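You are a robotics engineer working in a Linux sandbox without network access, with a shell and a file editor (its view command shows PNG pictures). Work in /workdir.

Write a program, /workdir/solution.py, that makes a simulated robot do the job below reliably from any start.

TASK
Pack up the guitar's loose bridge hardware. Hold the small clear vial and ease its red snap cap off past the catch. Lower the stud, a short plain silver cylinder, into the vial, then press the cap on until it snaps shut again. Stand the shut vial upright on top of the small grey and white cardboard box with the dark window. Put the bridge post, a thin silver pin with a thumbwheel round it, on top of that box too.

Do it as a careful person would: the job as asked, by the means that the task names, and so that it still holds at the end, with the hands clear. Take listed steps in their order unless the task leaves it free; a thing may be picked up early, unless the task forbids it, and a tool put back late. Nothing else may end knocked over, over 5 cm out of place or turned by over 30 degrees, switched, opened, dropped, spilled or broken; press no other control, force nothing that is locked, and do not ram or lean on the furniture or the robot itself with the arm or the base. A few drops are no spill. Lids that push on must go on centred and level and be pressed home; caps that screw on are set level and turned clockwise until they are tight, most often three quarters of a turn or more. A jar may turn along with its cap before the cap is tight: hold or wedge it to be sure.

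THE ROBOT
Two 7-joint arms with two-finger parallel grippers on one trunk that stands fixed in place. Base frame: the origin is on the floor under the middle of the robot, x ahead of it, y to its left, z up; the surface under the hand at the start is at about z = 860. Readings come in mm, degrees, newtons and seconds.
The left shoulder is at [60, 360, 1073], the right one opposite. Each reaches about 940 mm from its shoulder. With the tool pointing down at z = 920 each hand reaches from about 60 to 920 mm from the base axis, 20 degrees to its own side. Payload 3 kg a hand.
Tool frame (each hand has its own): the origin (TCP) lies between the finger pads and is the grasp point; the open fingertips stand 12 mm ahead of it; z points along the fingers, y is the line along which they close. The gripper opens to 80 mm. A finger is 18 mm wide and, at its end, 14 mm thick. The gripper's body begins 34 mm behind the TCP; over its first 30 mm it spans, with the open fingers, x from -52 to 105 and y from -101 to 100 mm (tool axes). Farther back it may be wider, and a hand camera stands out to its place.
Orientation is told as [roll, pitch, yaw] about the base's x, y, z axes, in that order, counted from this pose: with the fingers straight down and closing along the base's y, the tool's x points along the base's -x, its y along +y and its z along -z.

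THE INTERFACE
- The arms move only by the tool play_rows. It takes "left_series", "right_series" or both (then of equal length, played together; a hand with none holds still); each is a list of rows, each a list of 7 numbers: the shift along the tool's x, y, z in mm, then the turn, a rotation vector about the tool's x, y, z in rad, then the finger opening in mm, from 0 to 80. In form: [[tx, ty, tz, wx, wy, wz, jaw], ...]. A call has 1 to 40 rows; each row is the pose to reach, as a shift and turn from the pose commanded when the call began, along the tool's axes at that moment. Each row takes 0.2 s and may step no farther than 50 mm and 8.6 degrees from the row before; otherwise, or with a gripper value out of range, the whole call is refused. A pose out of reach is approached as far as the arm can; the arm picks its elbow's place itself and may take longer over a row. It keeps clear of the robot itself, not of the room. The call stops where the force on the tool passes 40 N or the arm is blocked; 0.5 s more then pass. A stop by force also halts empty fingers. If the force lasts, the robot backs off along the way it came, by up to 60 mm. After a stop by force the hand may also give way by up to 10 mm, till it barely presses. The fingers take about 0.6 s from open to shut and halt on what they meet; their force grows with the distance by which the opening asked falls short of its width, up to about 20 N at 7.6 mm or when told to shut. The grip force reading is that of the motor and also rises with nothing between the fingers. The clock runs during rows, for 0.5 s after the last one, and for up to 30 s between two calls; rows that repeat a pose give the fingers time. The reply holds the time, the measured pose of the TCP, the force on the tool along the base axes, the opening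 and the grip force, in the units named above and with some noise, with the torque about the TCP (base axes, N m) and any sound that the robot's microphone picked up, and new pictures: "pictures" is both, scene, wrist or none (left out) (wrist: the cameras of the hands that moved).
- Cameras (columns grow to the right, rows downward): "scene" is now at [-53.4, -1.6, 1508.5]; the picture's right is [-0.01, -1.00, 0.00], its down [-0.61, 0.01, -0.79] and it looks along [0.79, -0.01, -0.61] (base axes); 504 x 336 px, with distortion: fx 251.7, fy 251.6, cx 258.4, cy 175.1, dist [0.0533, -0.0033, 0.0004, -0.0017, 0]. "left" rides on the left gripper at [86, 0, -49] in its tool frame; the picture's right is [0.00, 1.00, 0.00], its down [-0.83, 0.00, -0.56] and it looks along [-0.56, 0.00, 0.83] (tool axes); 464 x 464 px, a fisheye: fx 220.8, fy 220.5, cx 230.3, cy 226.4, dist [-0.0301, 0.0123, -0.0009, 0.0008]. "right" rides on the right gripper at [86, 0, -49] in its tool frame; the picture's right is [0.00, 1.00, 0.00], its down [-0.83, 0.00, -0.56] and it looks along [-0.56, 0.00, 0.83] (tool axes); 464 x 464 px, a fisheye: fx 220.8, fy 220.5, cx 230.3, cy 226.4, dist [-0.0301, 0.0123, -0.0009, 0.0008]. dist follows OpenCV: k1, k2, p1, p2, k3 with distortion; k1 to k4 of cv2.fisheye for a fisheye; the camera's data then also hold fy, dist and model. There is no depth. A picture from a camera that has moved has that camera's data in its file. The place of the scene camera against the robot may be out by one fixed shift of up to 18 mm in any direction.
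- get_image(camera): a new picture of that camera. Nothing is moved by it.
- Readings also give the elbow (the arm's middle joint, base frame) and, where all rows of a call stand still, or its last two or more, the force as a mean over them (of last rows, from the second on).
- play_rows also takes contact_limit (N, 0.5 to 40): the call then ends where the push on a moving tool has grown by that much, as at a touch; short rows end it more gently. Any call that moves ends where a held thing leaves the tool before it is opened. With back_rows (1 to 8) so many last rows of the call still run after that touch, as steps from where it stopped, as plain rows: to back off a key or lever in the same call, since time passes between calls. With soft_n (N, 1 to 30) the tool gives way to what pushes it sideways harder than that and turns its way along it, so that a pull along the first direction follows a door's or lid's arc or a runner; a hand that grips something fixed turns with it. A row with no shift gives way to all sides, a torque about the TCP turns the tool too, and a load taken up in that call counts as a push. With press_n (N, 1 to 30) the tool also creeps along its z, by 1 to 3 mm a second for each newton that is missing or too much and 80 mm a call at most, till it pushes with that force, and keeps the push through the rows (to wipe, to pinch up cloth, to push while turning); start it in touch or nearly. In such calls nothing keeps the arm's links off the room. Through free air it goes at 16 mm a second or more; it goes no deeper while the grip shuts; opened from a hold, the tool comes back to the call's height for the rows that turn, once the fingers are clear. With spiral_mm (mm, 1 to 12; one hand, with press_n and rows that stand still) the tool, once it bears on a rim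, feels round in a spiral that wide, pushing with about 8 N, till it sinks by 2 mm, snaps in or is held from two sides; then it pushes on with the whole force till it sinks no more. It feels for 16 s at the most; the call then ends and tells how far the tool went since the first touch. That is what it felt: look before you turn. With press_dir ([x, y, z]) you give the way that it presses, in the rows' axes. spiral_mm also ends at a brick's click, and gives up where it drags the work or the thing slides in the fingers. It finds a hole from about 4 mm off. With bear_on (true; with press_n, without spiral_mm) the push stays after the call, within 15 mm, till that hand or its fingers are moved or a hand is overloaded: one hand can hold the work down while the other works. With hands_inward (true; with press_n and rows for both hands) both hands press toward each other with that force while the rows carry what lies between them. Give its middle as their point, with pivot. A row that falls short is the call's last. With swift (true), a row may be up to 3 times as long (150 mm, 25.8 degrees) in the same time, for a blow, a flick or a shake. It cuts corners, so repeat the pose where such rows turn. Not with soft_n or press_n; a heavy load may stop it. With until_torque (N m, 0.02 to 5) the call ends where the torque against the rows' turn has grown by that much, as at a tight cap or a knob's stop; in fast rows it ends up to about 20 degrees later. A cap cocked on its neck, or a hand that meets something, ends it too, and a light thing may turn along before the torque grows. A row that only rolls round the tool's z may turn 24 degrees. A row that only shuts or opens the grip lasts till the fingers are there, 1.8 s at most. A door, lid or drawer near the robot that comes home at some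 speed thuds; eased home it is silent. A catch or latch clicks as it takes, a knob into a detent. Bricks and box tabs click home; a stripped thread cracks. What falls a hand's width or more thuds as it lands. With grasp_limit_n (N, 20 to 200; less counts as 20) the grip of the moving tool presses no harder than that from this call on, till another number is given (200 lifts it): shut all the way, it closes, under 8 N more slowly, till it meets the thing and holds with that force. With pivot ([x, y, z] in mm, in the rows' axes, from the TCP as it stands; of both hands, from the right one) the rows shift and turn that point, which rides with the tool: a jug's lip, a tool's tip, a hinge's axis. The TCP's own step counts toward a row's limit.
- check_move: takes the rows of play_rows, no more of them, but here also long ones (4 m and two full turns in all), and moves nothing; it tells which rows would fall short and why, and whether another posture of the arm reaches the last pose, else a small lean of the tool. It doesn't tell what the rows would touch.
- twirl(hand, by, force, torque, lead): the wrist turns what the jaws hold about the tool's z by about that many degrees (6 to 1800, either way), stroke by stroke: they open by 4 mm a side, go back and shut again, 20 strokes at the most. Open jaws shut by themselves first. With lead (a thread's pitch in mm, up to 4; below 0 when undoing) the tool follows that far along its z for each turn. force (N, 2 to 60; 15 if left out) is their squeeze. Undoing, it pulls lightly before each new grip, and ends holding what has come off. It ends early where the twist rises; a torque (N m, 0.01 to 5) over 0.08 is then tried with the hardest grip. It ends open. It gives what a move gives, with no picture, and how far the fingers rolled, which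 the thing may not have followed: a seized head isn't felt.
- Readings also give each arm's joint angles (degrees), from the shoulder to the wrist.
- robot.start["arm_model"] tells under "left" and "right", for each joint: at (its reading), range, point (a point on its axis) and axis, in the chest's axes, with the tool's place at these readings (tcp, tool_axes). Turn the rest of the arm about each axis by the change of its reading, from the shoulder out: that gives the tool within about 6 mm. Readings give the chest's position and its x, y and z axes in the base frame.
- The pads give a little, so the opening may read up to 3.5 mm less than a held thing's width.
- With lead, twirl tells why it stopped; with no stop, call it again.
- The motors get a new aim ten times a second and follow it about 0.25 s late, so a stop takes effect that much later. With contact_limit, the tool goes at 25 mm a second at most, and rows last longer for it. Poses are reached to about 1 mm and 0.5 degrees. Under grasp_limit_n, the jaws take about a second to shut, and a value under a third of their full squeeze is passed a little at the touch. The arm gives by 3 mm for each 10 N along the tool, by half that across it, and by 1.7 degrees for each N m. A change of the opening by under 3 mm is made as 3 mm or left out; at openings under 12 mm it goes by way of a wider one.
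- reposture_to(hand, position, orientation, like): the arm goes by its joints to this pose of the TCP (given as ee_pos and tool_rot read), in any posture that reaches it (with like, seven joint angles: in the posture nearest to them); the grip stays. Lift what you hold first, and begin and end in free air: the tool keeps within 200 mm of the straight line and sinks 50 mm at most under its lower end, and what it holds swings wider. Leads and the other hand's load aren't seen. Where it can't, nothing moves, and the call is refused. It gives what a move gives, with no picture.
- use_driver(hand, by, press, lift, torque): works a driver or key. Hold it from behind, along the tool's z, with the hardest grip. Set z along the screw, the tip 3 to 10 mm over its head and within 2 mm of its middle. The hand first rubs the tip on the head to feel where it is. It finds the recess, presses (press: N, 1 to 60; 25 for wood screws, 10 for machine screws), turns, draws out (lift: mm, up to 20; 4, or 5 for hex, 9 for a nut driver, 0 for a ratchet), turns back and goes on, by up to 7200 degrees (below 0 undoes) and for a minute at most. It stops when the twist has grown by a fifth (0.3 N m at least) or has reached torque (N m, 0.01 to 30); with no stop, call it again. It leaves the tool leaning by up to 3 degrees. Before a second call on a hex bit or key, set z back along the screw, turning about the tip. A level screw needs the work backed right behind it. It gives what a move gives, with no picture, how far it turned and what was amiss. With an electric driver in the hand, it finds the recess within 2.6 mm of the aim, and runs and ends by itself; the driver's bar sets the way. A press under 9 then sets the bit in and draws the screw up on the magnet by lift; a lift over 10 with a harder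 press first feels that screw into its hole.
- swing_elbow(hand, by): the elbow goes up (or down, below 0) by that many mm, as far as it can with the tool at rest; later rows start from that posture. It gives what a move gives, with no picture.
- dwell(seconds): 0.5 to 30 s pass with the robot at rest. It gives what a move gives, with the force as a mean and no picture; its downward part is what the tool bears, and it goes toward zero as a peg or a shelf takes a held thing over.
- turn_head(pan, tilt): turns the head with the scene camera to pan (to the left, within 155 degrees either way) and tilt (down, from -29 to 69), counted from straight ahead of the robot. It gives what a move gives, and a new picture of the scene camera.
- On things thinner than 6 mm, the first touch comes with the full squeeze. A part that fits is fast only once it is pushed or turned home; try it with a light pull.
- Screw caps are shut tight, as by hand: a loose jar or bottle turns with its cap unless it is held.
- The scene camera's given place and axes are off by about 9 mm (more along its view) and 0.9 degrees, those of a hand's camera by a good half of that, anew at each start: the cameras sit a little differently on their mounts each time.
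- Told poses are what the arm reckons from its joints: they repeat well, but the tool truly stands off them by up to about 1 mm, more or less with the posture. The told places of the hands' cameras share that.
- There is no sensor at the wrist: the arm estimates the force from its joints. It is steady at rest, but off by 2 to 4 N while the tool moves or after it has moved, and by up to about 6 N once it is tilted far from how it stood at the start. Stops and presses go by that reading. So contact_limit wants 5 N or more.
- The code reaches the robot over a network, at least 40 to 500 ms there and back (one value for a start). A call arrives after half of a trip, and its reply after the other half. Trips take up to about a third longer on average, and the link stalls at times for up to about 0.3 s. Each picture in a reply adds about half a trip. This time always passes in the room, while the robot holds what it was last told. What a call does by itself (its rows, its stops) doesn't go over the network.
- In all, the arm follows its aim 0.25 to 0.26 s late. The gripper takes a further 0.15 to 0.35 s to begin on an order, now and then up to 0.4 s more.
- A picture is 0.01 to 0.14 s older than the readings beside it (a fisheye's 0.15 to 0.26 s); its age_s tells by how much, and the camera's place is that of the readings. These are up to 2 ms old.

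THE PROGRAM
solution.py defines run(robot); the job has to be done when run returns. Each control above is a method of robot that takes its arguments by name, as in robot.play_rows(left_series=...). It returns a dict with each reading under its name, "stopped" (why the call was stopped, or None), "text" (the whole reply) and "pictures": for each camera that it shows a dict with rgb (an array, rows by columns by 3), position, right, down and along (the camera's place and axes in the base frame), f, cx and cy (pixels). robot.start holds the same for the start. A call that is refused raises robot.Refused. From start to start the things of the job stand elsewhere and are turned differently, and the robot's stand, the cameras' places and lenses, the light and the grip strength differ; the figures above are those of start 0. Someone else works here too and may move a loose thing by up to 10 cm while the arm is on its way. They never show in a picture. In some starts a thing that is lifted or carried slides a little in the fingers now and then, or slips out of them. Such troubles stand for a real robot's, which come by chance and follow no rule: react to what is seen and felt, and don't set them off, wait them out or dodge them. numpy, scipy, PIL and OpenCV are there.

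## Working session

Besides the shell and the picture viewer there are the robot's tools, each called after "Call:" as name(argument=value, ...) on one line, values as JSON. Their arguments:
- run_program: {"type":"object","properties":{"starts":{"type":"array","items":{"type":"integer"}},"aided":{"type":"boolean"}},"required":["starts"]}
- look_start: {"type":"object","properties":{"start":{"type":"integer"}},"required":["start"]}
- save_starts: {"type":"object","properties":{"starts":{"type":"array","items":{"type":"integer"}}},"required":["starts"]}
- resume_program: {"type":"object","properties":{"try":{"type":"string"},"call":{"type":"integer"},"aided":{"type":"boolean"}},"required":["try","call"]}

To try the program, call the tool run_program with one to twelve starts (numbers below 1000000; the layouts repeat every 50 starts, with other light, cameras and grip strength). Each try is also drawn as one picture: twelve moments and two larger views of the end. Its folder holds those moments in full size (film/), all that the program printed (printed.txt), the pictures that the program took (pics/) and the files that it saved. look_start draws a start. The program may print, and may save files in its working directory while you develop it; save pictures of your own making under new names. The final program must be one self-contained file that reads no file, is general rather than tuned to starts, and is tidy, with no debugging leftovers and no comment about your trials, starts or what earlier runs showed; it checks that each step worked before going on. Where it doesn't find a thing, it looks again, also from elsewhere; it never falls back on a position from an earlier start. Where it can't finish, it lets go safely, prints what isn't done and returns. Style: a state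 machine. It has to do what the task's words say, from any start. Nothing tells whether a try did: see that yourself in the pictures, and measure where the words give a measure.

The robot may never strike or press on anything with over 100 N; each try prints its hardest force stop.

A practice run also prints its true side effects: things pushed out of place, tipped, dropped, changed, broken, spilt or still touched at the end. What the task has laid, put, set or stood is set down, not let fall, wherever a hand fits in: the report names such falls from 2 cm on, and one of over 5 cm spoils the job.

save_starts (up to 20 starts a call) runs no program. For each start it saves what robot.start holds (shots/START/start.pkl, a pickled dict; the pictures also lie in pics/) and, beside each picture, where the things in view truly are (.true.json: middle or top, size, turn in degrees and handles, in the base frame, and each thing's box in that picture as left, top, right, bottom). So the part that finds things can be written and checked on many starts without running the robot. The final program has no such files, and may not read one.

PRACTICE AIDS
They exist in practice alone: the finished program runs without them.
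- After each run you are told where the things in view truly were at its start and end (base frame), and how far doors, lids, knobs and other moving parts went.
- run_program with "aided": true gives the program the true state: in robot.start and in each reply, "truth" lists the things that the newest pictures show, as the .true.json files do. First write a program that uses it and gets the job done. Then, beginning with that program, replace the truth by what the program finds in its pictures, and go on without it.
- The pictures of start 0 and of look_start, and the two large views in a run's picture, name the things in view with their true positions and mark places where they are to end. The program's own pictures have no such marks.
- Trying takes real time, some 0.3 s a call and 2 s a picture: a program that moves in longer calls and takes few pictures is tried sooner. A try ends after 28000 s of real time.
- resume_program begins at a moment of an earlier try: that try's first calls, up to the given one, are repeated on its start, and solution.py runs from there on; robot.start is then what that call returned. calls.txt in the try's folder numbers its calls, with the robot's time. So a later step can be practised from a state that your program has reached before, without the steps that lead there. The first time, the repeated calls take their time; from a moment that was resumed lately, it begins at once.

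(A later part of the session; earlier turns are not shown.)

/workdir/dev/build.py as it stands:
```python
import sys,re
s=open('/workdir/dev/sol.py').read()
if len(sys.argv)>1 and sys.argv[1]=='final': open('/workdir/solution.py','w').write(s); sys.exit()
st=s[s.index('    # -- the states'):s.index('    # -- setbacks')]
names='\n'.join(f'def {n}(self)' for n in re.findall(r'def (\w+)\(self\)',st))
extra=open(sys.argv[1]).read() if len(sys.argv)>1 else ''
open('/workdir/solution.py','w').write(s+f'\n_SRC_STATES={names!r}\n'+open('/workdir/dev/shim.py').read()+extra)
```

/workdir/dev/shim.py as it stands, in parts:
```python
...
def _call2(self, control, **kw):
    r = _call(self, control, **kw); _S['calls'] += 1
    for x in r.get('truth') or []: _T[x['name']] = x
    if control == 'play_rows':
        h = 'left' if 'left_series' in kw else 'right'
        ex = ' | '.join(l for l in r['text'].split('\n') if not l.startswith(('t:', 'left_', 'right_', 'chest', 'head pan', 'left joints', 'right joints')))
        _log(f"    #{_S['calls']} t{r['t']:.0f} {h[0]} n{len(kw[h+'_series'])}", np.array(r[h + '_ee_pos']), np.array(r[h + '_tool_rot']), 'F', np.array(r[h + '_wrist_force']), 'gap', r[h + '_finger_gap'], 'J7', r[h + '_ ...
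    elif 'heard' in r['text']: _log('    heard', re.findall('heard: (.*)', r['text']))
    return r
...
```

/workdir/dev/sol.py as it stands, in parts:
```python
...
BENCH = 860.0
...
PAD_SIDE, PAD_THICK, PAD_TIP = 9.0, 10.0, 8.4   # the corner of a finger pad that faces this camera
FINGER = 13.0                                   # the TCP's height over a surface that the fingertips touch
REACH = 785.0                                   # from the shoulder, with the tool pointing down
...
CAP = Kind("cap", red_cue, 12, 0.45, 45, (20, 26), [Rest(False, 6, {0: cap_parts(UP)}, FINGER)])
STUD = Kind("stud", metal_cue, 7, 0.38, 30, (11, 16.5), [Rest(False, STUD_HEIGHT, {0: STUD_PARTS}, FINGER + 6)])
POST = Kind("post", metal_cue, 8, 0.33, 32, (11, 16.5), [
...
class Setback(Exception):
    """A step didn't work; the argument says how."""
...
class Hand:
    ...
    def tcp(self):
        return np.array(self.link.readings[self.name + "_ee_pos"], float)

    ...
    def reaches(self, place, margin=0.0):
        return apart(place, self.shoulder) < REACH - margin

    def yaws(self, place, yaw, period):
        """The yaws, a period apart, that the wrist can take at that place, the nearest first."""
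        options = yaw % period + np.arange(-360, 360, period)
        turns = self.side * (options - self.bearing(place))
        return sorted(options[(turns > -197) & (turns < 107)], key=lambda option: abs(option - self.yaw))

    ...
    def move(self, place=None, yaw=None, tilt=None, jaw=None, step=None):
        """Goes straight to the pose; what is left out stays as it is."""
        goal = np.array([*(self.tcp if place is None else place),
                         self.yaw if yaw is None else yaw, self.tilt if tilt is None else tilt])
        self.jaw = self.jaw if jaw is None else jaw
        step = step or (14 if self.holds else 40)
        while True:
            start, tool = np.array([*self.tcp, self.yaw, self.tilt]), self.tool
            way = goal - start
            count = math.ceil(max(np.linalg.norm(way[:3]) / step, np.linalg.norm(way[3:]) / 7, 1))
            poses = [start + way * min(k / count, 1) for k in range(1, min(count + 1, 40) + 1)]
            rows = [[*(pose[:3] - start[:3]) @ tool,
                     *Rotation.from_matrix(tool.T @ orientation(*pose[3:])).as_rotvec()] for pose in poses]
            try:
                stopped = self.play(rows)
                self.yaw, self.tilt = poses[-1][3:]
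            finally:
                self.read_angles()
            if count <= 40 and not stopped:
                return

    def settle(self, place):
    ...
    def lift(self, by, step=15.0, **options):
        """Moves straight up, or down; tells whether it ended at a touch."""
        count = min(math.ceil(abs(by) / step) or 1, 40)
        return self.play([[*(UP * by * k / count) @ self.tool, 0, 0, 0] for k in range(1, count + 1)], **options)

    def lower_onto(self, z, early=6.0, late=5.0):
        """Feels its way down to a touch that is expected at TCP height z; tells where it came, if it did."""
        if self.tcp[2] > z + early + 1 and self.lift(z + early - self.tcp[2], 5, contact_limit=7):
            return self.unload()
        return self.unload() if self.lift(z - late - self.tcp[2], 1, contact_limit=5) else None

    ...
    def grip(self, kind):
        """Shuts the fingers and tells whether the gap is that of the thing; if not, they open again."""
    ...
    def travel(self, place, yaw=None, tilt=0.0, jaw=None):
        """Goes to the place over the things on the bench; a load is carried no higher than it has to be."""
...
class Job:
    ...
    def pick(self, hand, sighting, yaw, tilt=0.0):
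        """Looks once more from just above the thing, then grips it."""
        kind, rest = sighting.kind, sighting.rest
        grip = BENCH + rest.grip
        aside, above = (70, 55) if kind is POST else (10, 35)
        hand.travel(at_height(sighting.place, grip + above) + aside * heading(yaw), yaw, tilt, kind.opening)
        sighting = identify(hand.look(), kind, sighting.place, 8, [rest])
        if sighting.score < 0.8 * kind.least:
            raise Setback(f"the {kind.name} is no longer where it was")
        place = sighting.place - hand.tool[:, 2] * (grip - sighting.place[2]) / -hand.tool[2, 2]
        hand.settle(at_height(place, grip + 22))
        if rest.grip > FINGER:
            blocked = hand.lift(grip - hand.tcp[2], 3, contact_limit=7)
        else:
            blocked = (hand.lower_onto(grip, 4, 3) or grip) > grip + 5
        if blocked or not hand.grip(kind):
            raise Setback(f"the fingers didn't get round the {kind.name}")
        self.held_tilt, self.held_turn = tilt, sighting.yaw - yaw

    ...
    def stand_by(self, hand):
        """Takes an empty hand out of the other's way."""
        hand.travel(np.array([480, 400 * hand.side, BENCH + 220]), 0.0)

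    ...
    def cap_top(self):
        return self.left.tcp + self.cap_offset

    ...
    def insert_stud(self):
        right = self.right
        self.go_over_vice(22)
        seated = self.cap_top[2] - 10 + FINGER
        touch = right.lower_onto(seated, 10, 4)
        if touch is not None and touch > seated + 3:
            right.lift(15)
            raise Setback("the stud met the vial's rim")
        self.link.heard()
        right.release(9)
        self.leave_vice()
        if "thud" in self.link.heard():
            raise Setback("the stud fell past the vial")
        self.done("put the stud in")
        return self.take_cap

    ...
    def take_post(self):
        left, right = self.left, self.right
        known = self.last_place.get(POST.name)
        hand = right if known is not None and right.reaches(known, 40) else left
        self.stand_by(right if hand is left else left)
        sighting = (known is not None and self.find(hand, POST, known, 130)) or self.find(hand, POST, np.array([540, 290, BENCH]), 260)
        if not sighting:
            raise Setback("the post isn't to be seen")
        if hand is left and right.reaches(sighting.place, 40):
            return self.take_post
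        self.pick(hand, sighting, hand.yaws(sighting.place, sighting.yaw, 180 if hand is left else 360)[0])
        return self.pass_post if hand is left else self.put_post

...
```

Call:
run_program(starts=[0,1,2,3], aided=true)

```text
start 0: the program ran to its end; ended at 304 s after 186 calls; force stops 0; side effects: none; picture: runs/011_start0/film.png
truly, at the start (base frame, mm): fret wire vial middle [500.0, 100.0, 878.0], turned -90.0 degrees; tailpiece stud middle [797.0, -210.0, 868.0], turned -90.0 degrees; bridge box middle [748.0, -262.0, 876.0], turned -68.0 degrees; bridge post middle [601.0, 375.0, 867.0], turned 117.0 degrees; red vial cap middle [500.0, 100.0, 902.0], turned -90.0 degrees; unfinished guitar body middle [548.0, -340.0, 899.0], turned -95.0 degrees; box flap middle [723.0, -203.0, 877.0], turned to -0.0 degrees (shut 0.0, open 150.0); body routing template middle [470.0, -238.0, 868.0], turned -90.0 degrees; test box level knob middle [752.0, -78.0, 903.0], turned to 0.0 degrees (shut 0.0, open 270.0); green pencil middle [609.0, -467.0, 925.0], turned 121.0 degrees; pickup test box middle [739.0, -103.0, 880.0], turned -122.0 degrees; drill chuck key middle [732.0, -351.0, 869.0], turned -180.0 degrees; cavity cover template middle [645.0, -50.0, 862.0], turned -90.0 degrees; vernier caliper middle [662.0, -42.0, 866.0], turned -106.0 degrees; small yellow screwdriver middle [743.0, -367.0, 866.0], turned 43.0 degrees; maple headstock veneer middle [695.0, 380.0, 861.0], turned -93.0 degrees
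truly, at the end (base frame, mm): fret wire vial middle [765.0, -298.0, 911.0], turned 22.0 degrees; tailpiece stud middle [765.0, -299.0, 904.0], turned -85.0 degrees; bridge box middle [748.0, -262.0, 876.0], turned -68.0 degrees; bridge post middle [739.0, -239.0, 900.0], turned -69.0 degrees; red vial cap middle [765.0, -298.0, 935.0], turned 22.0 degrees; box flap middle [724.0, -204.0, 877.0], turned to 0.0 degrees (shut 0.0, open 150.0); test box toggle switch middle [703.0, -130.0, 908.0], turned to 32.0 degrees (shut 32.0, open -32.0); pickup test box middle [739.0, -103.0, 880.0], turned -122.0 degrees; test box level knob middle [752.0, -78.0, 903.0], turned to 0.0 degrees (shut 0.0, open 270.0); drill chuck key middle [732.0, -351.0, 869.0], turned -180.0 degrees; small yellow screwdriver middle [743.0, -367.0, 866.0], turned 43.0 degrees; amber screwdriver middle [764.0, -371.0, 868.0], turned 53.0 degrees; long steel ruler middle [922.0, -314.0, 886.0], turned -107.0 degrees; black centre punch middle [756.0, -424.0, 865.0], turned -123.0 degrees; unfinished guitar body middle [548.0, -340.0, 899.0], turned -95.0 degrees; vernier caliper middle [662.0, -42.0, 866.0], turned -106.0 degrees
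truly, parts that move: box flap turns from 0 (shut) to 150 (open) degrees: -0 at the start, -0 to -0 on the way, 0 at the end; test box level knob turns from 0 (shut) to 270 (open) degrees: 0 at the start, 0 to 0 on the way, 0 at the end; middle bench drawer slides from 0 (shut) to 340 (open) mm: 0 at the start, 0 to 0 on the way, 0 at the end; caliper slider slides from 0 (shut) to 110 (open) mm: -0 at the start, -0 to -0 on the way, -0 at the end; test box toggle switch turns from 32 (shut) to -32 (open) degrees: 32 at the start, 32 to 32 on the way, 32 at the end; ceiling spotlight switch turns from -28 (shut) to 28 (open) degrees: 28 at the start, 28 to 28 on the way, 28 at the end; bench lamp switch turns from -28 (shut) to 28 (open) degrees: 28 at the start, 28 to 28 on the way, 28 at the end; right bench drawer slides from 0 (shut) to 340 (open) mm: 62 at the start, 62 to 62 on the way, 62 at the end
take_post: the post is no longer where it was
The job is done.

start 1: the program ran to its end; ended at 230 s after 151 calls; force stops 2, the hardest at 52 N; side effects: none; picture: runs/011_start1/film.png
truly, at the start (base frame, mm): fret wire vial middle [550.0, 150.0, 878.0], turned -90.0 degrees; tailpiece stud middle [847.0, -160.0, 868.0], turned -90.0 degrees; bridge box middle [798.0, -212.0, 876.0], turned -68.0 degrees; bridge post middle [432.0, 259.0, 867.0], turned 150.0 degrees; red vial cap middle [550.0, 150.0, 902.0], turned -90.0 degrees; unfinished guitar body middle [598.0, -290.0, 899.0], turned -95.0 degrees; green pencil middle [659.0, -417.0, 925.0], turned 121.0 degrees; body routing template middle [521.0, -188.0, 868.0], turned -90.0 degrees; drill chuck key middle [782.0, -300.0, 869.0], turned -180.0 degrees; caliper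 slider middle [734.0, 61.0, 867.0], slid to -0.0 (shut 0.0, open 110.0); small yellow screwdriver middle [793.0, -316.0, 866.0], turned 43.0 degrees; box flap middle [773.0, -153.0, 877.0], turned to -0.0 degrees (shut 0.0, open 150.0); amber screwdriver middle [814.0, -320.0, 868.0], turned 53.0 degrees; maple headstock veneer middle [745.0, 430.0, 861.0], turned -93.0 degrees; cavity cover template middle [695.0, 0.0, 862.0], turned -90.0 degrees; vernier caliper middle [712.0, 8.0, 866.0], turned -106.0 degrees
truly, at the end (base frame, mm): fret wire vial middle [814.0, -244.0, 911.0], turned 23.0 degrees; tailpiece stud middle [814.0, -243.0, 904.0], turned -92.0 degrees; bridge box middle [798.0, -212.0, 876.0], turned -68.0 degrees; bridge post middle [434.0, 263.0, 867.0], turned 132.0 degrees; maple headstock veneer middle [745.0, 430.0, 861.0], turned -93.0 degrees; caliper slider middle [734.0, 61.0, 867.0], slid to -0.0 (shut 0.0, open 110.0); cavity cover template middle [695.0, 0.0, 862.0], turned -90.0 degrees; vernier caliper middle [712.0, 8.0, 866.0], turned -106.0 degrees; middle bench drawer middle [603.0, 450.0, 731.0], slid to 0.0 (shut 0.0, open 340.0); ceiling spotlight switch middle [398.0, 143.0, 610.0], turned to 28.0 degrees (shut -28.0, open 28.0); black humbucker pickup middle [870.0, 270.0, 869.0], turned -69.0 degrees; glue brush middle [850.0, 471.0, 867.0], turned -77.0 degrees; bench lamp switch middle [398.0, 107.0, 610.0], turned to 28.0 degrees (shut -28.0, open 28.0); test box level knob middle [802.0, -28.0, 903.0], turned to 0.0 degrees (shut 0.0, open 270.0); test box toggle switch middle [753.0, -80.0, 908.0], turned to 32.0 degrees (shut 32.0, open -32.0)
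truly, parts that move: caliper slider slides from 0 (shut) to 110 (open) mm: -0 at the start, -0 to -0 on the way, -0 at the end; box flap turns from 0 (shut) to 150 (open) degrees: -0 at the start, -0 to -0 on the way, 0 at the end; middle bench drawer slides from 0 (shut) to 340 (open) mm: 0 at the start, 0 to 0 on the way, 0 at the end; test box level knob turns from 0 (shut) to 270 (open) degrees: 0 at the start, 0 to 0 on the way, 0 at the end; test box toggle switch turns from 32 (shut) to -32 (open) degrees: 32 at the start, 32 to 32 on the way, 32 at the end; ceiling spotlight switch turns from -28 (shut) to 28 (open) degrees: 28 at the start, 28 to 28 on the way, 28 at the end; bench lamp switch turns from -28 (shut) to 28 (open) degrees: 28 at the start, 28 to 28 on the way, 28 at the end; right bench drawer slides from 0 (shut) to 340 (open) mm: 62 at the start, 62 to 62 on the way, 62 at the end
take_post: the fingers didn't get round the post
take_post: the right hand was stopped: stopped in row 9 (left hand): the force on the tool passed its limit at 45 N (the readings are from after the stop) (forearm on the other arm); the commanded pose is now the measured one
take_post: the left hand was stopped: stopped in row 1 (left hand): the arm was blocked (arm near the other arm); the commanded pose is now the measured one
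take_post: the left hand was stopped: stopped in row 2 (right hand): the arm was blocked (hand on the other arm); the commanded pose is now the measured one
take_post: the right hand was stopped: stopped in row 3 (right hand): the force on the tool passed its limit at 52 N (the readings are from after the stop) (hand on the other arm); the commanded pose is now the measured one
Giving up: take_post keeps failing. Not done: put the post on the box.

start 2: the program ran to its end; ended at 289 s after 177 calls; force stops 0; side effects: none; picture: runs/011_start2/film.png
truly, at the start (base frame, mm): fret wire vial middle [500.0, 100.0, 878.0], turned -90.0 degrees; tailpiece stud middle [797.0, -210.0, 868.0], turned -90.0 degrees; bridge box middle [748.0, -262.0, 876.0], turned -68.0 degrees; bridge post middle [457.0, 403.0, 867.0], turned -20.0 degrees; body routing template middle [470.0, -238.0, 868.0], turned -90.0 degrees; unfinished guitar body middle [548.0, -340.0, 899.0], turned -95.0 degrees; red vial cap middle [500.0, 100.0, 902.0], turned -90.0 degrees; box flap middle [723.0, -203.0, 877.0], turned to -0.0 degrees (shut 0.0, open 150.0); cavity cover template middle [645.0, -50.0, 862.0], turned -90.0 degrees; test box level knob middle [752.0, -78.0, 903.0], turned to 0.0 degrees (shut 0.0, open 270.0); vernier caliper middle [662.0, -42.0, 866.0], turned -106.0 degrees; pickup test box middle [739.0, -103.0, 880.0], turned -122.0 degrees; green pencil middle [609.0, -467.0, 925.0], turned 121.0 degrees; caliper slider middle [684.0, 11.0, 867.0], slid to -0.0 (shut 0.0, open 110.0); drill chuck key middle [732.0, -351.0, 869.0], turned -180.0 degrees; small yellow screwdriver middle [743.0, -367.0, 866.0], turned 43.0 degrees
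truly, at the end (base frame, mm): fret wire vial middle [761.0, -298.0, 911.0], turned 22.0 degrees; tailpiece stud middle [763.0, -297.0, 904.0], turned -106.0 degrees; bridge box middle [748.0, -262.0, 876.0], turned -68.0 degrees; bridge post middle [739.0, -236.0, 900.0], turned -68.0 degrees; red vial cap middle [761.0, -298.0, 935.0], turned 22.0 degrees; box flap middle [723.0, -203.0, 877.0], turned to -0.0 degrees (shut 0.0, open 150.0); test box toggle switch middle [703.0, -130.0, 908.0], turned to 32.0 degrees (shut 32.0, open -32.0); pickup test box middle [739.0, -103.0, 880.0], turned -122.0 degrees; test box level knob middle [752.0, -78.0, 903.0], turned to 0.0 degrees (shut 0.0, open 270.0); drill chuck key middle [732.0, -351.0, 869.0], turned -180.0 degrees; small yellow screwdriver middle [743.0, -367.0, 866.0], turned 43.0 degrees; amber screwdriver middle [764.0, -371.0, 868.0], turned 53.0 degrees; long steel ruler middle [922.0, -314.0, 886.0], turned -107.0 degrees; black centre punch middle [756.0, -424.0, 865.0], turned -123.0 degrees; vernier caliper middle [662.0, -42.0, 866.0], turned -106.0 degrees; cavity cover template middle [645.0, -50.0, 862.0], turned -90.0 degrees
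truly, parts that move: box flap turns from 0 (shut) to 150 (open) degrees: -0 at the start, -0 to -0 on the way, -0 at the end; test box level knob turns from 0 (shut) to 270 (open) degrees: 0 at the start, 0 to 0 on the way, 0 at the end; caliper slider slides from 0 (shut) to 110 (open) mm: -0 at the start, -0 to -0 on the way, -0 at the end; middle bench drawer slides from 0 (shut) to 340 (open) mm: 0 at the start, 0 to 0 on the way, 0 at the end; test box toggle switch turns from 32 (shut) to -32 (open) degrees: 32 at the start, 32 to 32 on the way, 32 at the end; ceiling spotlight switch turns from -28 (shut) to 28 (open) degrees: 28 at the start, 28 to 28 on the way, 28 at the end; bench lamp switch turns from -28 (shut) to 28 (open) degrees: 28 at the start, 28 to 28 on the way, 28 at the end; right bench drawer slides from 0 (shut) to 340 (open) mm: 62 at the start, 62 to 62 on the way, 62 at the end
The job is done.

start 3: the program ran to its end; ended at 267 s after 169 calls; force stops 1, the hardest at 40 N; side effects: none; picture: runs/011_start3/film.png
truly, at the start (base frame, mm): fret wire vial middle [500.0, 100.0, 878.0], turned -90.0 degrees; tailpiece stud middle [797.0, -210.0, 868.0], turned -90.0 degrees; bridge box middle [748.0, -262.0, 876.0], turned -68.0 degrees; bridge post middle [409.0, 160.0, 867.0], turned 121.0 degrees; red vial cap middle [500.0, 100.0, 902.0], turned -90.0 degrees; unfinished guitar body middle [548.0, -340.0, 899.0], turned -95.0 degrees; body routing template middle [471.0, -238.0, 868.0], turned -90.0 degrees; green pencil middle [609.0, -467.0, 925.0], turned 121.0 degrees; maple headstock veneer middle [695.0, 380.0, 861.0], turned -93.0 degrees; caliper slider middle [684.0, 11.0, 867.0],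 slid to -0.0 (shut 0.0, open 110.0); black humbucker pickup middle [820.0, 220.0, 869.0], turned -69.0 degrees; box flap middle [723.0, -203.0, 877.0], turned to -0.0 degrees (shut 0.0, open 150.0); drill chuck key middle [732.0, -350.0, 869.0], turned -180.0 degrees; vernier caliper middle [662.0, -42.0, 866.0], turned -106.0 degrees; small yellow screwdriver middle [743.0, -366.0, 866.0], turned 43.0 degrees; glue brush middle [800.0, 421.0, 867.0], turned -77.0 degrees
truly, at the end (base frame, mm): fret wire vial middle [763.0, -296.0, 911.0], turned 22.0 degrees; tailpiece stud middle [764.0, -296.0, 904.0], turned -88.0 degrees; bridge box middle [748.0, -262.0, 876.0], turned -68.0 degrees; bridge post middle [738.0, -234.0, 900.0], turned -67.0 degrees; red vial cap middle [763.0, -296.0, 935.0], turned 22.0 degrees; box flap middle [723.0, -203.0, 877.0], turned to 0.0 degrees (shut 0.0, open 150.0); test box toggle switch middle [703.0, -130.0, 908.0], turned to 32.0 degrees (shut 32.0, open -32.0); pickup test box middle [739.0, -103.0, 880.0], turned -122.0 degrees; test box level knob middle [752.0, -78.0, 903.0], turned to 0.0 degrees (shut 0.0, open 270.0); drill chuck key middle [732.0, -350.0, 869.0], turned -180.0 degrees; small yellow screwdriver middle [743.0, -366.0, 866.0], turned 43.0 degrees; amber screwdriver middle [764.0, -370.0, 868.0], turned 53.0 degrees; long steel ruler middle [922.0, -314.0, 886.0], turned -107.0 degrees; black centre punch middle [757.0, -423.0, 865.0], turned -123.0 degrees; vernier caliper middle [662.0, -42.0, 866.0], turned -106.0 degrees; cavity cover template middle [645.0, -50.0, 862.0], turned -90.0 degrees
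truly, parts that move: caliper slider slides from 0 (shut) to 110 (open) mm: -0 at the start, -0 to -0 on the way, -0 at the end; box flap turns from 0 (shut) to 150 (open) degrees: -0 at the start, -0 to -0 on the way, 0 at the end; middle bench drawer slides from 0 (shut) to 340 (open) mm: 0 at the start, 0 to 0 on the way, 0 at the end; test box level knob turns from 0 (shut) to 270 (open) degrees: 0 at the start, 0 to 0 on the way, 0 at the end; test box toggle switch turns from 32 (shut) to -32 (open) degrees: 32 at the start, 32 to 32 on the way, 32 at the end; right bench drawer slides from 0 (shut) to 340 (open) mm: 62 at the start, 62 to 62 on the way, 62 at the end
take_post: the right hand was stopped: stopped in row 1 (right hand): the force on the tool passed its limit at 40 N (the readings are from after the stop); the commanded pose is now the measured one
The job is done.
```

```bash
cd /workdir; awk '/STATE take_post/{f=1} f' runs/011_start1/log.txt | cut -c1-230 | head -70; echo ======; awk '/STATE take_post/{f=1} f' runs/011_start3/log.txt | cut -c1-230 | head -60
```

```text
STATE take_post
    #121 t189 r n31 [ 479.8 -399.8 1079.7] [-0.2  0.  -0.2] F [ 1.2 -1.1 -0.5] gap 35.1 J7 -9.6  
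    #122 t191 l n5 [ 610.1  289.4 1096.5] [-0.1  0.   0. ] F [-1.1  1.6 -0.7] gap 47.8 J7 7.2  
  #123 look 18_take_post left  cap([814.0, -244.0, 935.0], 23.0, 0) vial([814.0, -244.0, 911.0], 23.0, 0) stud([814.0, -243.0, 904.0], -92.0, 0)
      spots [0.61, 0.29, 0.19, 0.15]
      ident post lying [435.5 257.8 867.9] 0.44 err [-2.4  2.2] dyaw 0
      ident post lying [705.8  84.  867.9] 0.32 err [ 267.9 -171.6] dyaw 150
      ident post lying [524.2 489.5 867.9] 0.17 err [ 86.4 233.9] dyaw -10
      ident post lying [446.5 490.2 867.9] 0.17 err [  8.6 234.7] dyaw -30
    #124 t194 l n6 [505.  258.6 961.6] [-0.1 -0.1  0. ] F [-0.7 -0.2 -1.1] gap 47.8 J7 12.4  
    #125 t195 l n2 [505.8 257.4 953.8] [-0.1 -0.1  0. ] F [0.1 0.6 0.4] gap 47.8 J7 12.6  
  #126 look 19_take_post left 
      spots [0.65]
      ident post lying [436.5 256.2 867.9] 0.49 err [-1.4  0.7] dyaw 0
STATE take_post
    #127 t196 l n2 [505.8 257.6 960.9] [0.4 0.  0. ] F [-0.2 -0.6 -0.3] gap 47.8 J7 13.2  
    #128 t198 l n6 [ 479.1  400.1 1079.7] [-0.2 -0.1  0. ] F [-0.1  0.6 -0.2] gap 47.8 J7 -2.9  
    #129 t202 r n17 [ 503.3  237.8 1038.4] [  0.   -0.2 -15.1] F [ 1.3 -0.5 -1.2] gap 35.1 J7 80.5  
  #130 look 20_take_post right 
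      spots [0.65]
      ident post lying [435.8 252.5 867.9] 0.51 err [-2.1 -3.1] dyaw 0
    #131 t204 r n4 [503.1 234.4 954.1] [  0.1  -0.2 -15.2] F [ 1.3 -0.9 -1. ] gap 35.1 J7 82.0  
  #132 look 21_take_post right 
      spots [0.67]
      ident post lying [435.5 253.8 867.9] 0.48 err [-2.4 -1.8] dyaw 0
    #133 t205 r n2 [502.7 234.4 960.5] [  0.1  -0.2 -15.2] F [-0.1 -1.3 -1.8] gap 35.1 J7 81.8  
    #134 t207 r n25 [459.1 253.4 960.7] [ 0.   0.  41.6] F [ 0.2 -2.4  0.4] gap 32.0 J7 32.3  right hand out of reach, approached as far as the arm can: row 9 (row 9: the arm would mee
    #135 t208 r n17 [459.2 253.3 960.6] [ 0.   0.1 41.5] F [ 0.2 -2.4  0.4] gap 32.0 J7 32.4  right hand out of reach, approached as far as the arm can: row 1 (row 1: the arm would mee
  #136 look 22_take_post right 
      ident post lying [437.  253.2 867.9] 0.49 err [-0.9 -2.3] dyaw 0
    #137 t210 r n6 [436.8 252.9 895.6] [ 0.   0.  41.5] F [ 0.8 -1.1 -1.9] gap 32.0 J7 36.5  
    #138 t211 r n2 [437.  252.7 894.4] [ 0.   0.1 41.5] F [ 2.4 -2.1 -0.1] gap 32.0 J7 36.5  
    #139 t212 r n2 [437.  253.8 895.4] [ 0.   0.1 41.5] F [ 0.9 -1.9 -1. ] gap 32.0 J7 36.4  
    #140 t214 r n4 [437.6 253.8 876.5] [ 0.   0.1 41.5] F [ 1.7 -1.  -0.4] gap 32.0 J7 36.7 cl 
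    #141 t216 r n7 [438.  254.6 876. ] [ 0.   0.1 41.5] F [ 0.8 -1.2  1.8] gap 32.0 J7 36.6 cl stopped in row 6 (right hand): the force on the tool changed by as much as was asked; the 
    #142 t216 r n1 [437.7 253.7 877.4] [ 0.   0.  41.5] F [ 0.8 -1.1  0. ] gap 32.0 J7 36.6  
    #143 t218 r n3 [439.2 254.2 882.9] [-0.1 -0.3 41.5] F [ 3.1 -3.5  9.2] gap 1.8 J7 36.6  
    #144 t220 r n3 [439.2 254.4 884.2] [-0.1 -0.3 41.5] F [ 0.1 -0.5 -0.1] gap 32.0 J7 36.6  
SETBACK the fingers didn't get round the post
STATE take_post
    #145 t221 l n2 [ 480.2  400.1 1079.9] [-0.1  0.   0. ] F [-0.9 -0.2 -0.3] gap 47.8 J7 -2.9  
    #146 t223 r n3 [437.6 254.3 954.5] [ 0.2  0.6 41.5] F [ 0.  -1.5 -0.5] gap 32.0 J7 34.3  
    #147 t225 r n10 [ 475.5  240.5 1013.6] [-2.2 -5.9 -2.9] F [-2.4 -0.4 -2. ] gap 32.0 J7 74.5  the left forearm leant on something, up to 48 N | hardest press of base, trunk or arm so f
SETBACK the right hand was stopped: stopped in row 9 (left hand): the force on the tool passed its limit at 45 N (the readings are from after the stop) (forearm on the other arm); the commanded pose is now the measured one
STATE take_post
    #148 t226 l n2 [ 490.1  401.2 1092.5] [-3.3  1.3  3.9] F [-1.3 -0.5 -1.4] gap 47.8 J7 -1.6  the left forearm leant on something, up to 24 N | hardest press of base, trunk or arm so f
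SETBACK the left hand was stopped: stopped in row 1 (left hand): the arm was blocked (arm near the other arm); the commanded pose is now the measured one
STATE take_post
    #149 t227 l n2 [ 484.4  400.8 1087.2] [-1.5  0.2  2. ] F [2.9 1.2 2.5] gap 47.8 J7 0.2  the left forearm leant on something, up to 71 N | hardest press of base, trunk or arm so f
SETBACK the left hand was stopped: stopped in row 2 (right hand): the arm was blocked (hand on the other arm); the commanded pose is now the measured one
STATE take_post
    #150 t229 l n2 [ 481.6  401.7 1081.9] [-0.5  0.1  0.5] F [7.1 3.5 6. ] gap 47.8 J7 1.5  the left forearm leant on something, up to 7 N | hardest press of base, trunk or arm so fa
    #151 t230 r n4 [ 471.6  241.3 1014.1] [-1.7 -7.9 -5.3] F [-0.3 -1.6  1.1] gap 32.0 J7 77.8  hardest press of base, trunk or arm so far: 49 N | stops so far: 4, the hardest at 52 N | 
SETBACK the right hand was stopped: stopped in row 3 (right hand): the force on the tool passed its limit at 52 N (the readings are from after the stop) (hand on the other arm); the commanded pose is now the measured one
======
STATE take_post
    #123 t190 r n30 [ 480.5 -400.9 1079.8] [0.2 0.  0.1] F [ 0.8 -0.7 -0.6] gap 34.9 J7 -10.4  
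    #124 t192 l n5 [ 610.1  290.1 1096.5] [ 0.1  0.1 -0.1] F [-0.6  0.2 -0.5] gap 47.9 J7 7.2  
  #125 look 18_take_post left  cap([763.0, -296.0, 935.0], 22.0, 0) vial([763.0, -296.0, 911.0], 22.0, 0) stud([764.0, -296.0, 904.0], -88.0, 0)
      spots [0.63, 0.3, 0.29, 0.26, 0.24]
      ident post lying [410.8 167.  867.9] 0.34 err [-1.8 12.8] dyaw 139
      ident post lying [521.5 540.5 867.9] 0.33 err [109.  386.3] dyaw -91
      ident post lying [798.2 239.8 867.9] 0.34 err [385.7  85.6] dyaw 179
      ident post up [660.4  30.4 861.8] 0.32 err [ 251.4 -129.6] dyaw -121
      ident post lying [774.  463.  867.9] 0.19 err [361.5 308.8] dyaw -161
    #126 t195 l n7 [481.3 166.3 961.7] [ 0.   0.  -0.1] F [0.4 0.9 1. ] gap 47.9 J7 23.8  
    #127 t196 l n2 [480.5 166.4 953.8] [ 0.   0.  -0.1] F [0.9 0.6 1.3] gap 47.9 J7 23.9  
  #128 look 19_take_post left 
      spots [0.65]
      ident post lying [411.5 154.5 867.9] 0.41 err [-1.   0.3] dyaw -1
STATE take_post
    #129 t197 l n2 [480.3 166.5 960.7] [ 0.   0.1 -0.1] F [-0.5 -0.7 -1.1] gap 47.9 J7 23.8  
    #130 t200 l n8 [ 478.8  400.9 1079.5] [-0.1  0.  -0.1] F [ 0.1 -1.4 -0.7] gap 47.9 J7 -2.7  
    #131 t203 r n15 [ 480.5  153.9 1035.7] [-0.4  0.   0.2] F [ 1.5  1.1 -0.3] gap 34.9 J7 63.4  
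  #132 look 20_take_post right 
      spots [0.67]
      ident post lying [412.5 151.2 867.9] 0.48 err [-0.  -2.9] dyaw -1
    #133 t205 r n4 [482.7 152.3 954.3] [0.2 0.  0.2] F [ 0.5  0.4 -0.8] gap 34.9 J7 65.3  
  #134 look 21_take_post right 
      spots [0.68]
      ident post lying [412.2 153.  867.9] 0.51 err [-0.3 -1.2] dyaw -1
    #135 t206 r n2 [482.8 152.1 960.8] [0.2 0.  0.2] F [ 1.2  0.4 -0.9] gap 34.9 J7 65.1  
    #136 t210 r n19 [377.2 213.4 961.2] [  0.    0.5 119.8] F [ 1.  -0.4  0.5] gap 32.0 J7 -33.8  
    #137 t211 r n2 [377.7 213.6 927.7] [  0.2  -0.2 120.2] F [1.9 0.6 0.5] gap 32.0 J7 -33.5  
  #138 look 22_take_post right 
      ident post lying [414.2 153.  867.9] 0.37 err [ 1.7 -1.2] dyaw -1
    #139 t214 r n7 [413.9 153.3 894.8] [  0.2  -0.2 120.2] F [ 0.  -0.1  0.1] gap 32.0 J7 -36.4  
    #140 t215 r n2 [414.4 153.  895.3] [ -0.4  -0.4 120.2] F [-0.8  0.8  0.7] gap 32.0 J7 -36.2  
    #141 t216 r n4 [414.4 153.  877.2] [ -0.4  -0.4 120.3] F [ 1.3 -0.8 -0.1] gap 32.0 J7 -35.6 cl 
    #142 t218 r n8 [414.3 153.1 872.3] [ -0.2  -0.3 120.2] F [ 1.9 -0.4  4.4] gap 32.0 J7 -35.5 cl 
    #143 t219 r n3 [414.5 154.  872.3] [  0.1  -0.1 120.3] F [0.8 0.7 3.1] gap 17.5 J7 -35.6  stops so far: 1, the hardest at 40 N | stopped in row 1 (right hand): the force on the too
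SETBACK the right hand was stopped: stopped in row 1 (right hand): the force on the tool passed its limit at 40 N (the readings are from after the stop); the commanded pose is now the measured one
STATE take_post
    #144 t220 l n2 [ 479.8  400.5 1079.6] [ 0.   0.1 -0.1] F [-0.7 -0.2 -0.6] gap 47.9 J7 -2.6  stops so far: 1, the hardest at 40 N
    #145 t222 r n6 [ 376.4  213.  1038.5] [  0.   -0.2 120.2] F [ 0.2  0.3 -0.9] gap 0.0 J7 -37.4  stops so far: 1, the hardest at 40 N
  #146 look 23_take_post right  post([410.0, 161.0, 867.0], 121.0, 5)
      spots [0.66]
      ident post lying [415.5 155.  867.9] 0.56 err [ 2.  -0.2] dyaw -1
    #147 t224 r n4 [380.6 215.2 953.9] [ -0.3   0.2 120.2] F [1.7 1.1 0.5] gap 0.0 J7 -34.3  stops so far: 1, the hardest at 40 N
  #148 look 24_take_post right 
      spots [0.57]
      ident post lying [415.5 153.8 867.9] 0.49 err [ 2.  -1.4] dyaw -1
    #149 t226 r n2 [380.6 214.9 927.8] [  0.1  -0.1 119.7] F [ 1.6  0.7 -0.5] gap 32.0 J7 -33.3  stops so far: 1, the hardest at 40 N
  #150 look 25_take_post right 
      ident post lying [414.5 154.2 867.9] 0.39 err [ 1.  -0.9] dyaw -1
    #151 t228 r n7 [414.5 154.5 895. ] [  0.   -0.1 119.9] F [ 0.8  1.3 -0.6] gap 32.0 J7 -36.5  stops so far: 1, the hardest at 40 N
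    #152 t229 r n4 [415.2 154.2 877.5] [  0.   -0.1 119.8] F [-0.4  0.7  1. ] gap 32.0 J7 -35.9 cl stops so far: 1, the hardest at 40 N
    #153 t232 r n8 [415.4 154.2 872.5] [  0.   -0.1 119.9] F [0.4 0.  0. ] gap 32.0 J7 -35.7 cl stops so far: 1, the hardest at 40 N | stopped in row 8 (right hand): the force on the too
    #154 t232 r n1 [414.5 154.1 874.3] [  0.   -0.1 119.9] F [2.6 0.2 0.2] gap 32.0 J7 -35.7  stops so far: 1, the hardest at 40 N
    #155 t234 r n3 [414.7 154.1 874.2] [  0.   -0.1 119.8] F [2.6 0.1 0.4] gap 14.2 J7 -35.7  stops so far: 1, the hardest at 40 N
STATE put_post
    #156 t236 r n7 [414.7 153.9 947.8] [  0.   -0.1 119.8] F [1.  1.2 0.3] gap 14.2 J7 -39.3  stops so far: 1, the hardest at 40 N
    #157 t244 r n37 [ 681.5 -269.9  948.1] [   0.1    0.  -171.9] F [ 1.2  3.1 -3. ] gap 14.2 J7 -148.6  stops so far: 1, the hardest at 40 N
    #158 t246 r n7 [ 680.2 -270.9 1030.1] [   0.     0.1 -171.4] F [1.1 1.1 1. ] gap 14.2 J7 -152.3  stops so far: 1, the hardest at 40 N
  #159 look 26_put_post right  post([673.0, -272.0, 1023.0], -170.0, 6)
```

View /workdir/runs/011_start1/film.png

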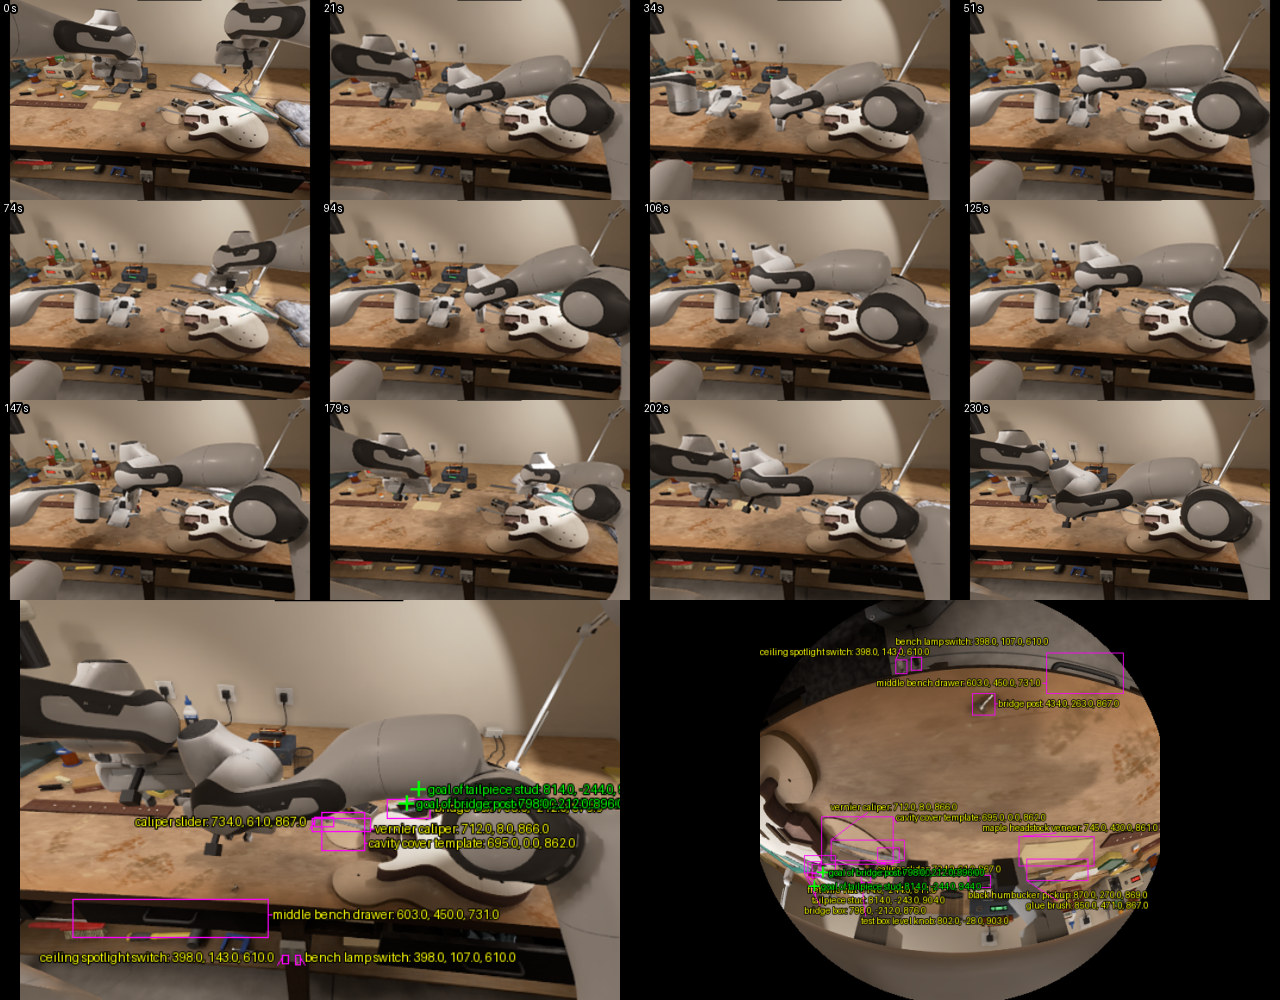

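```bash
cd /workdir; python3 -c "
import cv2
a=cv2.imread('start0/pics/000_scene.png'); cv2.imwrite('dev/m.png',cv2.resize(a,None,fx=2,fy=2,interpolation=cv2.INTER_CUBIC))"; grep -h "out of reach" runs/011*/log.txt | cut -c1-60,100-260 | head; for s in 0 2 3; do echo == $s; grep -E "STATE|SETBACK|heard|cap_top|free_spot|locate" runs/011_start$s/log.txt | cut -c1-150 | tr '\n' ';' | sed 's/  */ /g'; echo; done
```

```text
    #134 t207 r n25 [459.1 253.4 960.7] [ 0.   0.  41.6] F [ hand out of reach, approached as far as the arm can: row 9 (row 9: the arm would mee
    #135 t208 r n17 [459.2 253.3 960.6] [ 0.   0.1 41.5] F [ hand out of reach, approached as far as the arm can: row 1 (row 1: the arm would mee
== 0
STATE prepare;STATE take_vial;STATE hand_over;STATE open_vial; cap_top_under 1040.3; #43 t56 r n11 [ 529.8 169.3 1057. ] [-0.4 0. 90.1] F [ 0.8 0.8 -0.8] gap 22.6 J7 -34.1 heard: pop;STATE park_cap; free_spot [470. 30. 860.];STATE take_stud; locate_box (array([ 750., -264., 893.]), np.float64(292.0));STATE insert_stud;STATE take_cap;STATE shut_vial; #100 t145 r n2 [ 529.8 169.9 1040.4] [-0.2 -0.3 90. ] F [ 0.6 0.3 11.3] gap 22.6 J7 -37.5 heard: snap;STATE take_back; cap_top_under 1040.3;STATE stand_vial; locate_box (array([ 750., -263., 893.]), np.float64(292.0));STATE take_post;STATE pass_post; free_spot [470. 30. 860.];STATE take_post;SETBACK the post is no longer where it was;STATE take_post;STATE put_post; locate_box (array([ 750., -263., 893.]), np.float64(292.0));
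== 2
STATE prepare;STATE take_vial;STATE hand_over;STATE open_vial; cap_top_under 1040.9; #42 t54 r n11 [ 530.2 170.6 1057.2] [ 0.3 -0.2 89.7] F [ 0.4 -0.5 0.3] gap 22.4 J7 -34.2 heard: pop;STATE park_cap; free_spot [470. 30. 860.];STATE take_stud; locate_box (array([ 749. , -262.5, 893. ]), np.float64(291.0));STATE insert_stud;STATE take_cap;STATE shut_vial; #103 t146 r n2 [ 529.9 170.8 1040.4] [-0.1 -0.1 89.9] F [-0.7 2.1 11.1] gap 22.4 J7 -38.1 heard: snap;STATE take_back; cap_top_under 1041.6000000000001;STATE stand_vial; locate_box (array([ 749. , -261.5, 893. ]), np.float64(292.0));STATE take_post;STATE pass_post; free_spot [470. 30. 860.];STATE take_post;STATE put_post; locate_box (array([ 749. , -261.5, 893. ]), np.float64(292.0));
== 3
STATE prepare;STATE take_vial;STATE hand_over;STATE open_vial; cap_top_under 1041.1999999999998; #40 t52 r n11 [ 531.8 170.2 1057.6] [-0.2 0.4 90. ] F [ 1.3 -0.8 -0.7] gap 22.7 J7 -33.0 heard: pop;STATE park_cap; free_spot [470. 30. 860.];STATE take_stud; locate_box (array([ 749. , -261.5, 893. ]), np.float64(292.0));STATE insert_stud;STATE take_cap;STATE shut_vial; #100 t143 r n2 [ 532.4 170.6 1041. ] [-0.1 -0.4 90. ] F [-0.4 -3.1 9.8] gap 22.7 J7 -36.2 heard: snap;STATE take_back; cap_top_under 1040.6999999999998;STATE stand_vial; locate_box (array([ 749. , -261.5, 893. ]), np.float64(292.0));STATE take_post;STATE take_post;SETBACK the right hand was stopped: stopped in row 1 (right hand): the force on the tool passed its limit at 40 N (the readings are from after the sto;STATE take_post;STATE put_post; locate_box (array([ 749. , -260.5, 893. ]), np.float64(292.0));
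```

View /workdir/dev/m.png

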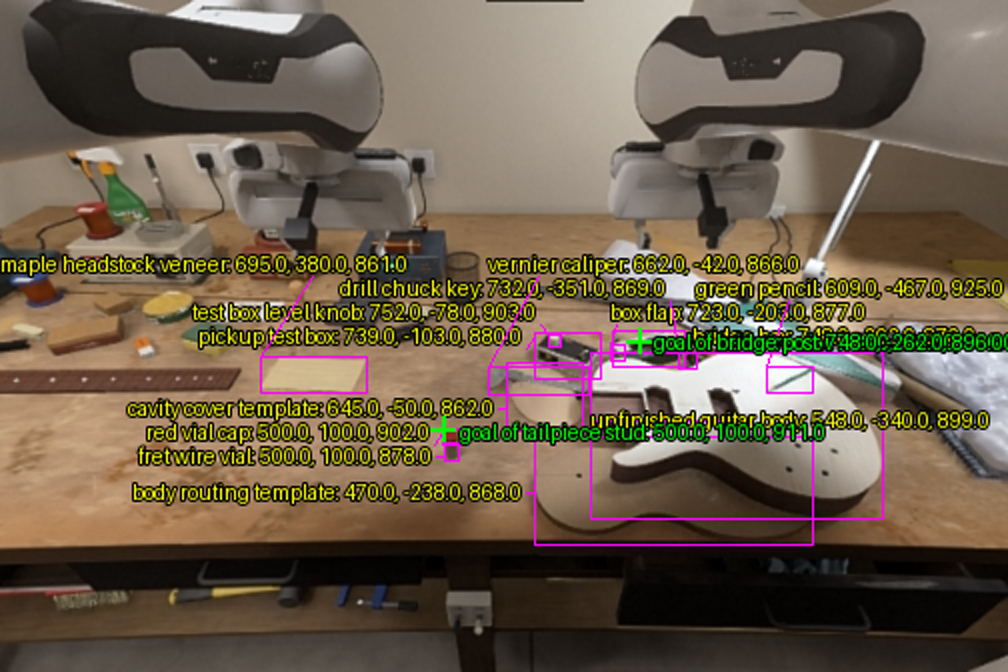

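```bash
cd /workdir/dev; python3 - <<'E'
s=open('sol.py').read()
def rep(a,b):
    global s
    assert s.count(a)==1,(s.count(a),a)
    s=s.replace(a,b)
rep("hand.travel(np.array([480, 400 * hand.side, BENCH + 220]), 0.0)","hand.travel(np.array([440, 600 * hand.side, BENCH + 220]), 0.0)")
rep('''            if count <= 40 and not stopped:
                return
''','''            if stopped:
                continue
            if np.linalg.norm(self.tcp - poses[-1][:3]) > 8 or abs([self.yaw, self.tilt] - poses[-1][3:]).max() > 4:
                raise Setback(f"the {self.name} hand fell short of {goal.round()}")
            if count <= 40:
                return
''')
rep('''        if rest.grip > FINGER:
            blocked = hand.lift(grip - hand.tcp[2], 3, contact_limit=7)
        else:
            blocked = (hand.lower_onto(grip, 4, 3) or grip) > grip + 5
        if blocked or not hand.grip(kind):
''','''        if (hand.lower_onto(grip, 4, 0) or grip) > grip + 2 or not hand.grip(kind):
''')
rep("FINGER = 13.0                                   # the TCP's height over a surface that the fingertips touch",
    "FINGER = 15.0                                   # the TCP's height over a surface that the fingertips just clear")
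rep("FINGER + 6)])","FINGER + 4)])")
rep("seated = self.cap_top[2] - 10 + FINGER","seated = self.cap_top[2] - 12 + FINGER")
rep('''        hand = right if known is not None and right.reaches(known, 40) else left
''','''        hand = right if known is not None and right.reaches(known, 90) else left
''')
rep("if hand is left and right.reaches(sighting.place, 40):","if hand is left and right.reaches(sighting.place, 90):")
rep("hand.yaws(sighting.place, sighting.yaw, 180 if hand is left else 360)[0])","(hand.yaws(sighting.place, sighting.yaw + 180, 360) or hand.yaws(sighting.place, sighting.yaw, 360))[0])")
open('sol.py','w').write(s)
s=open('shim.py').read()
s=s.replace("ex[:90])","ex[:140])")
open('shim.py','w').write(s)
E
python3 build.py
```

```text
(no output)
```

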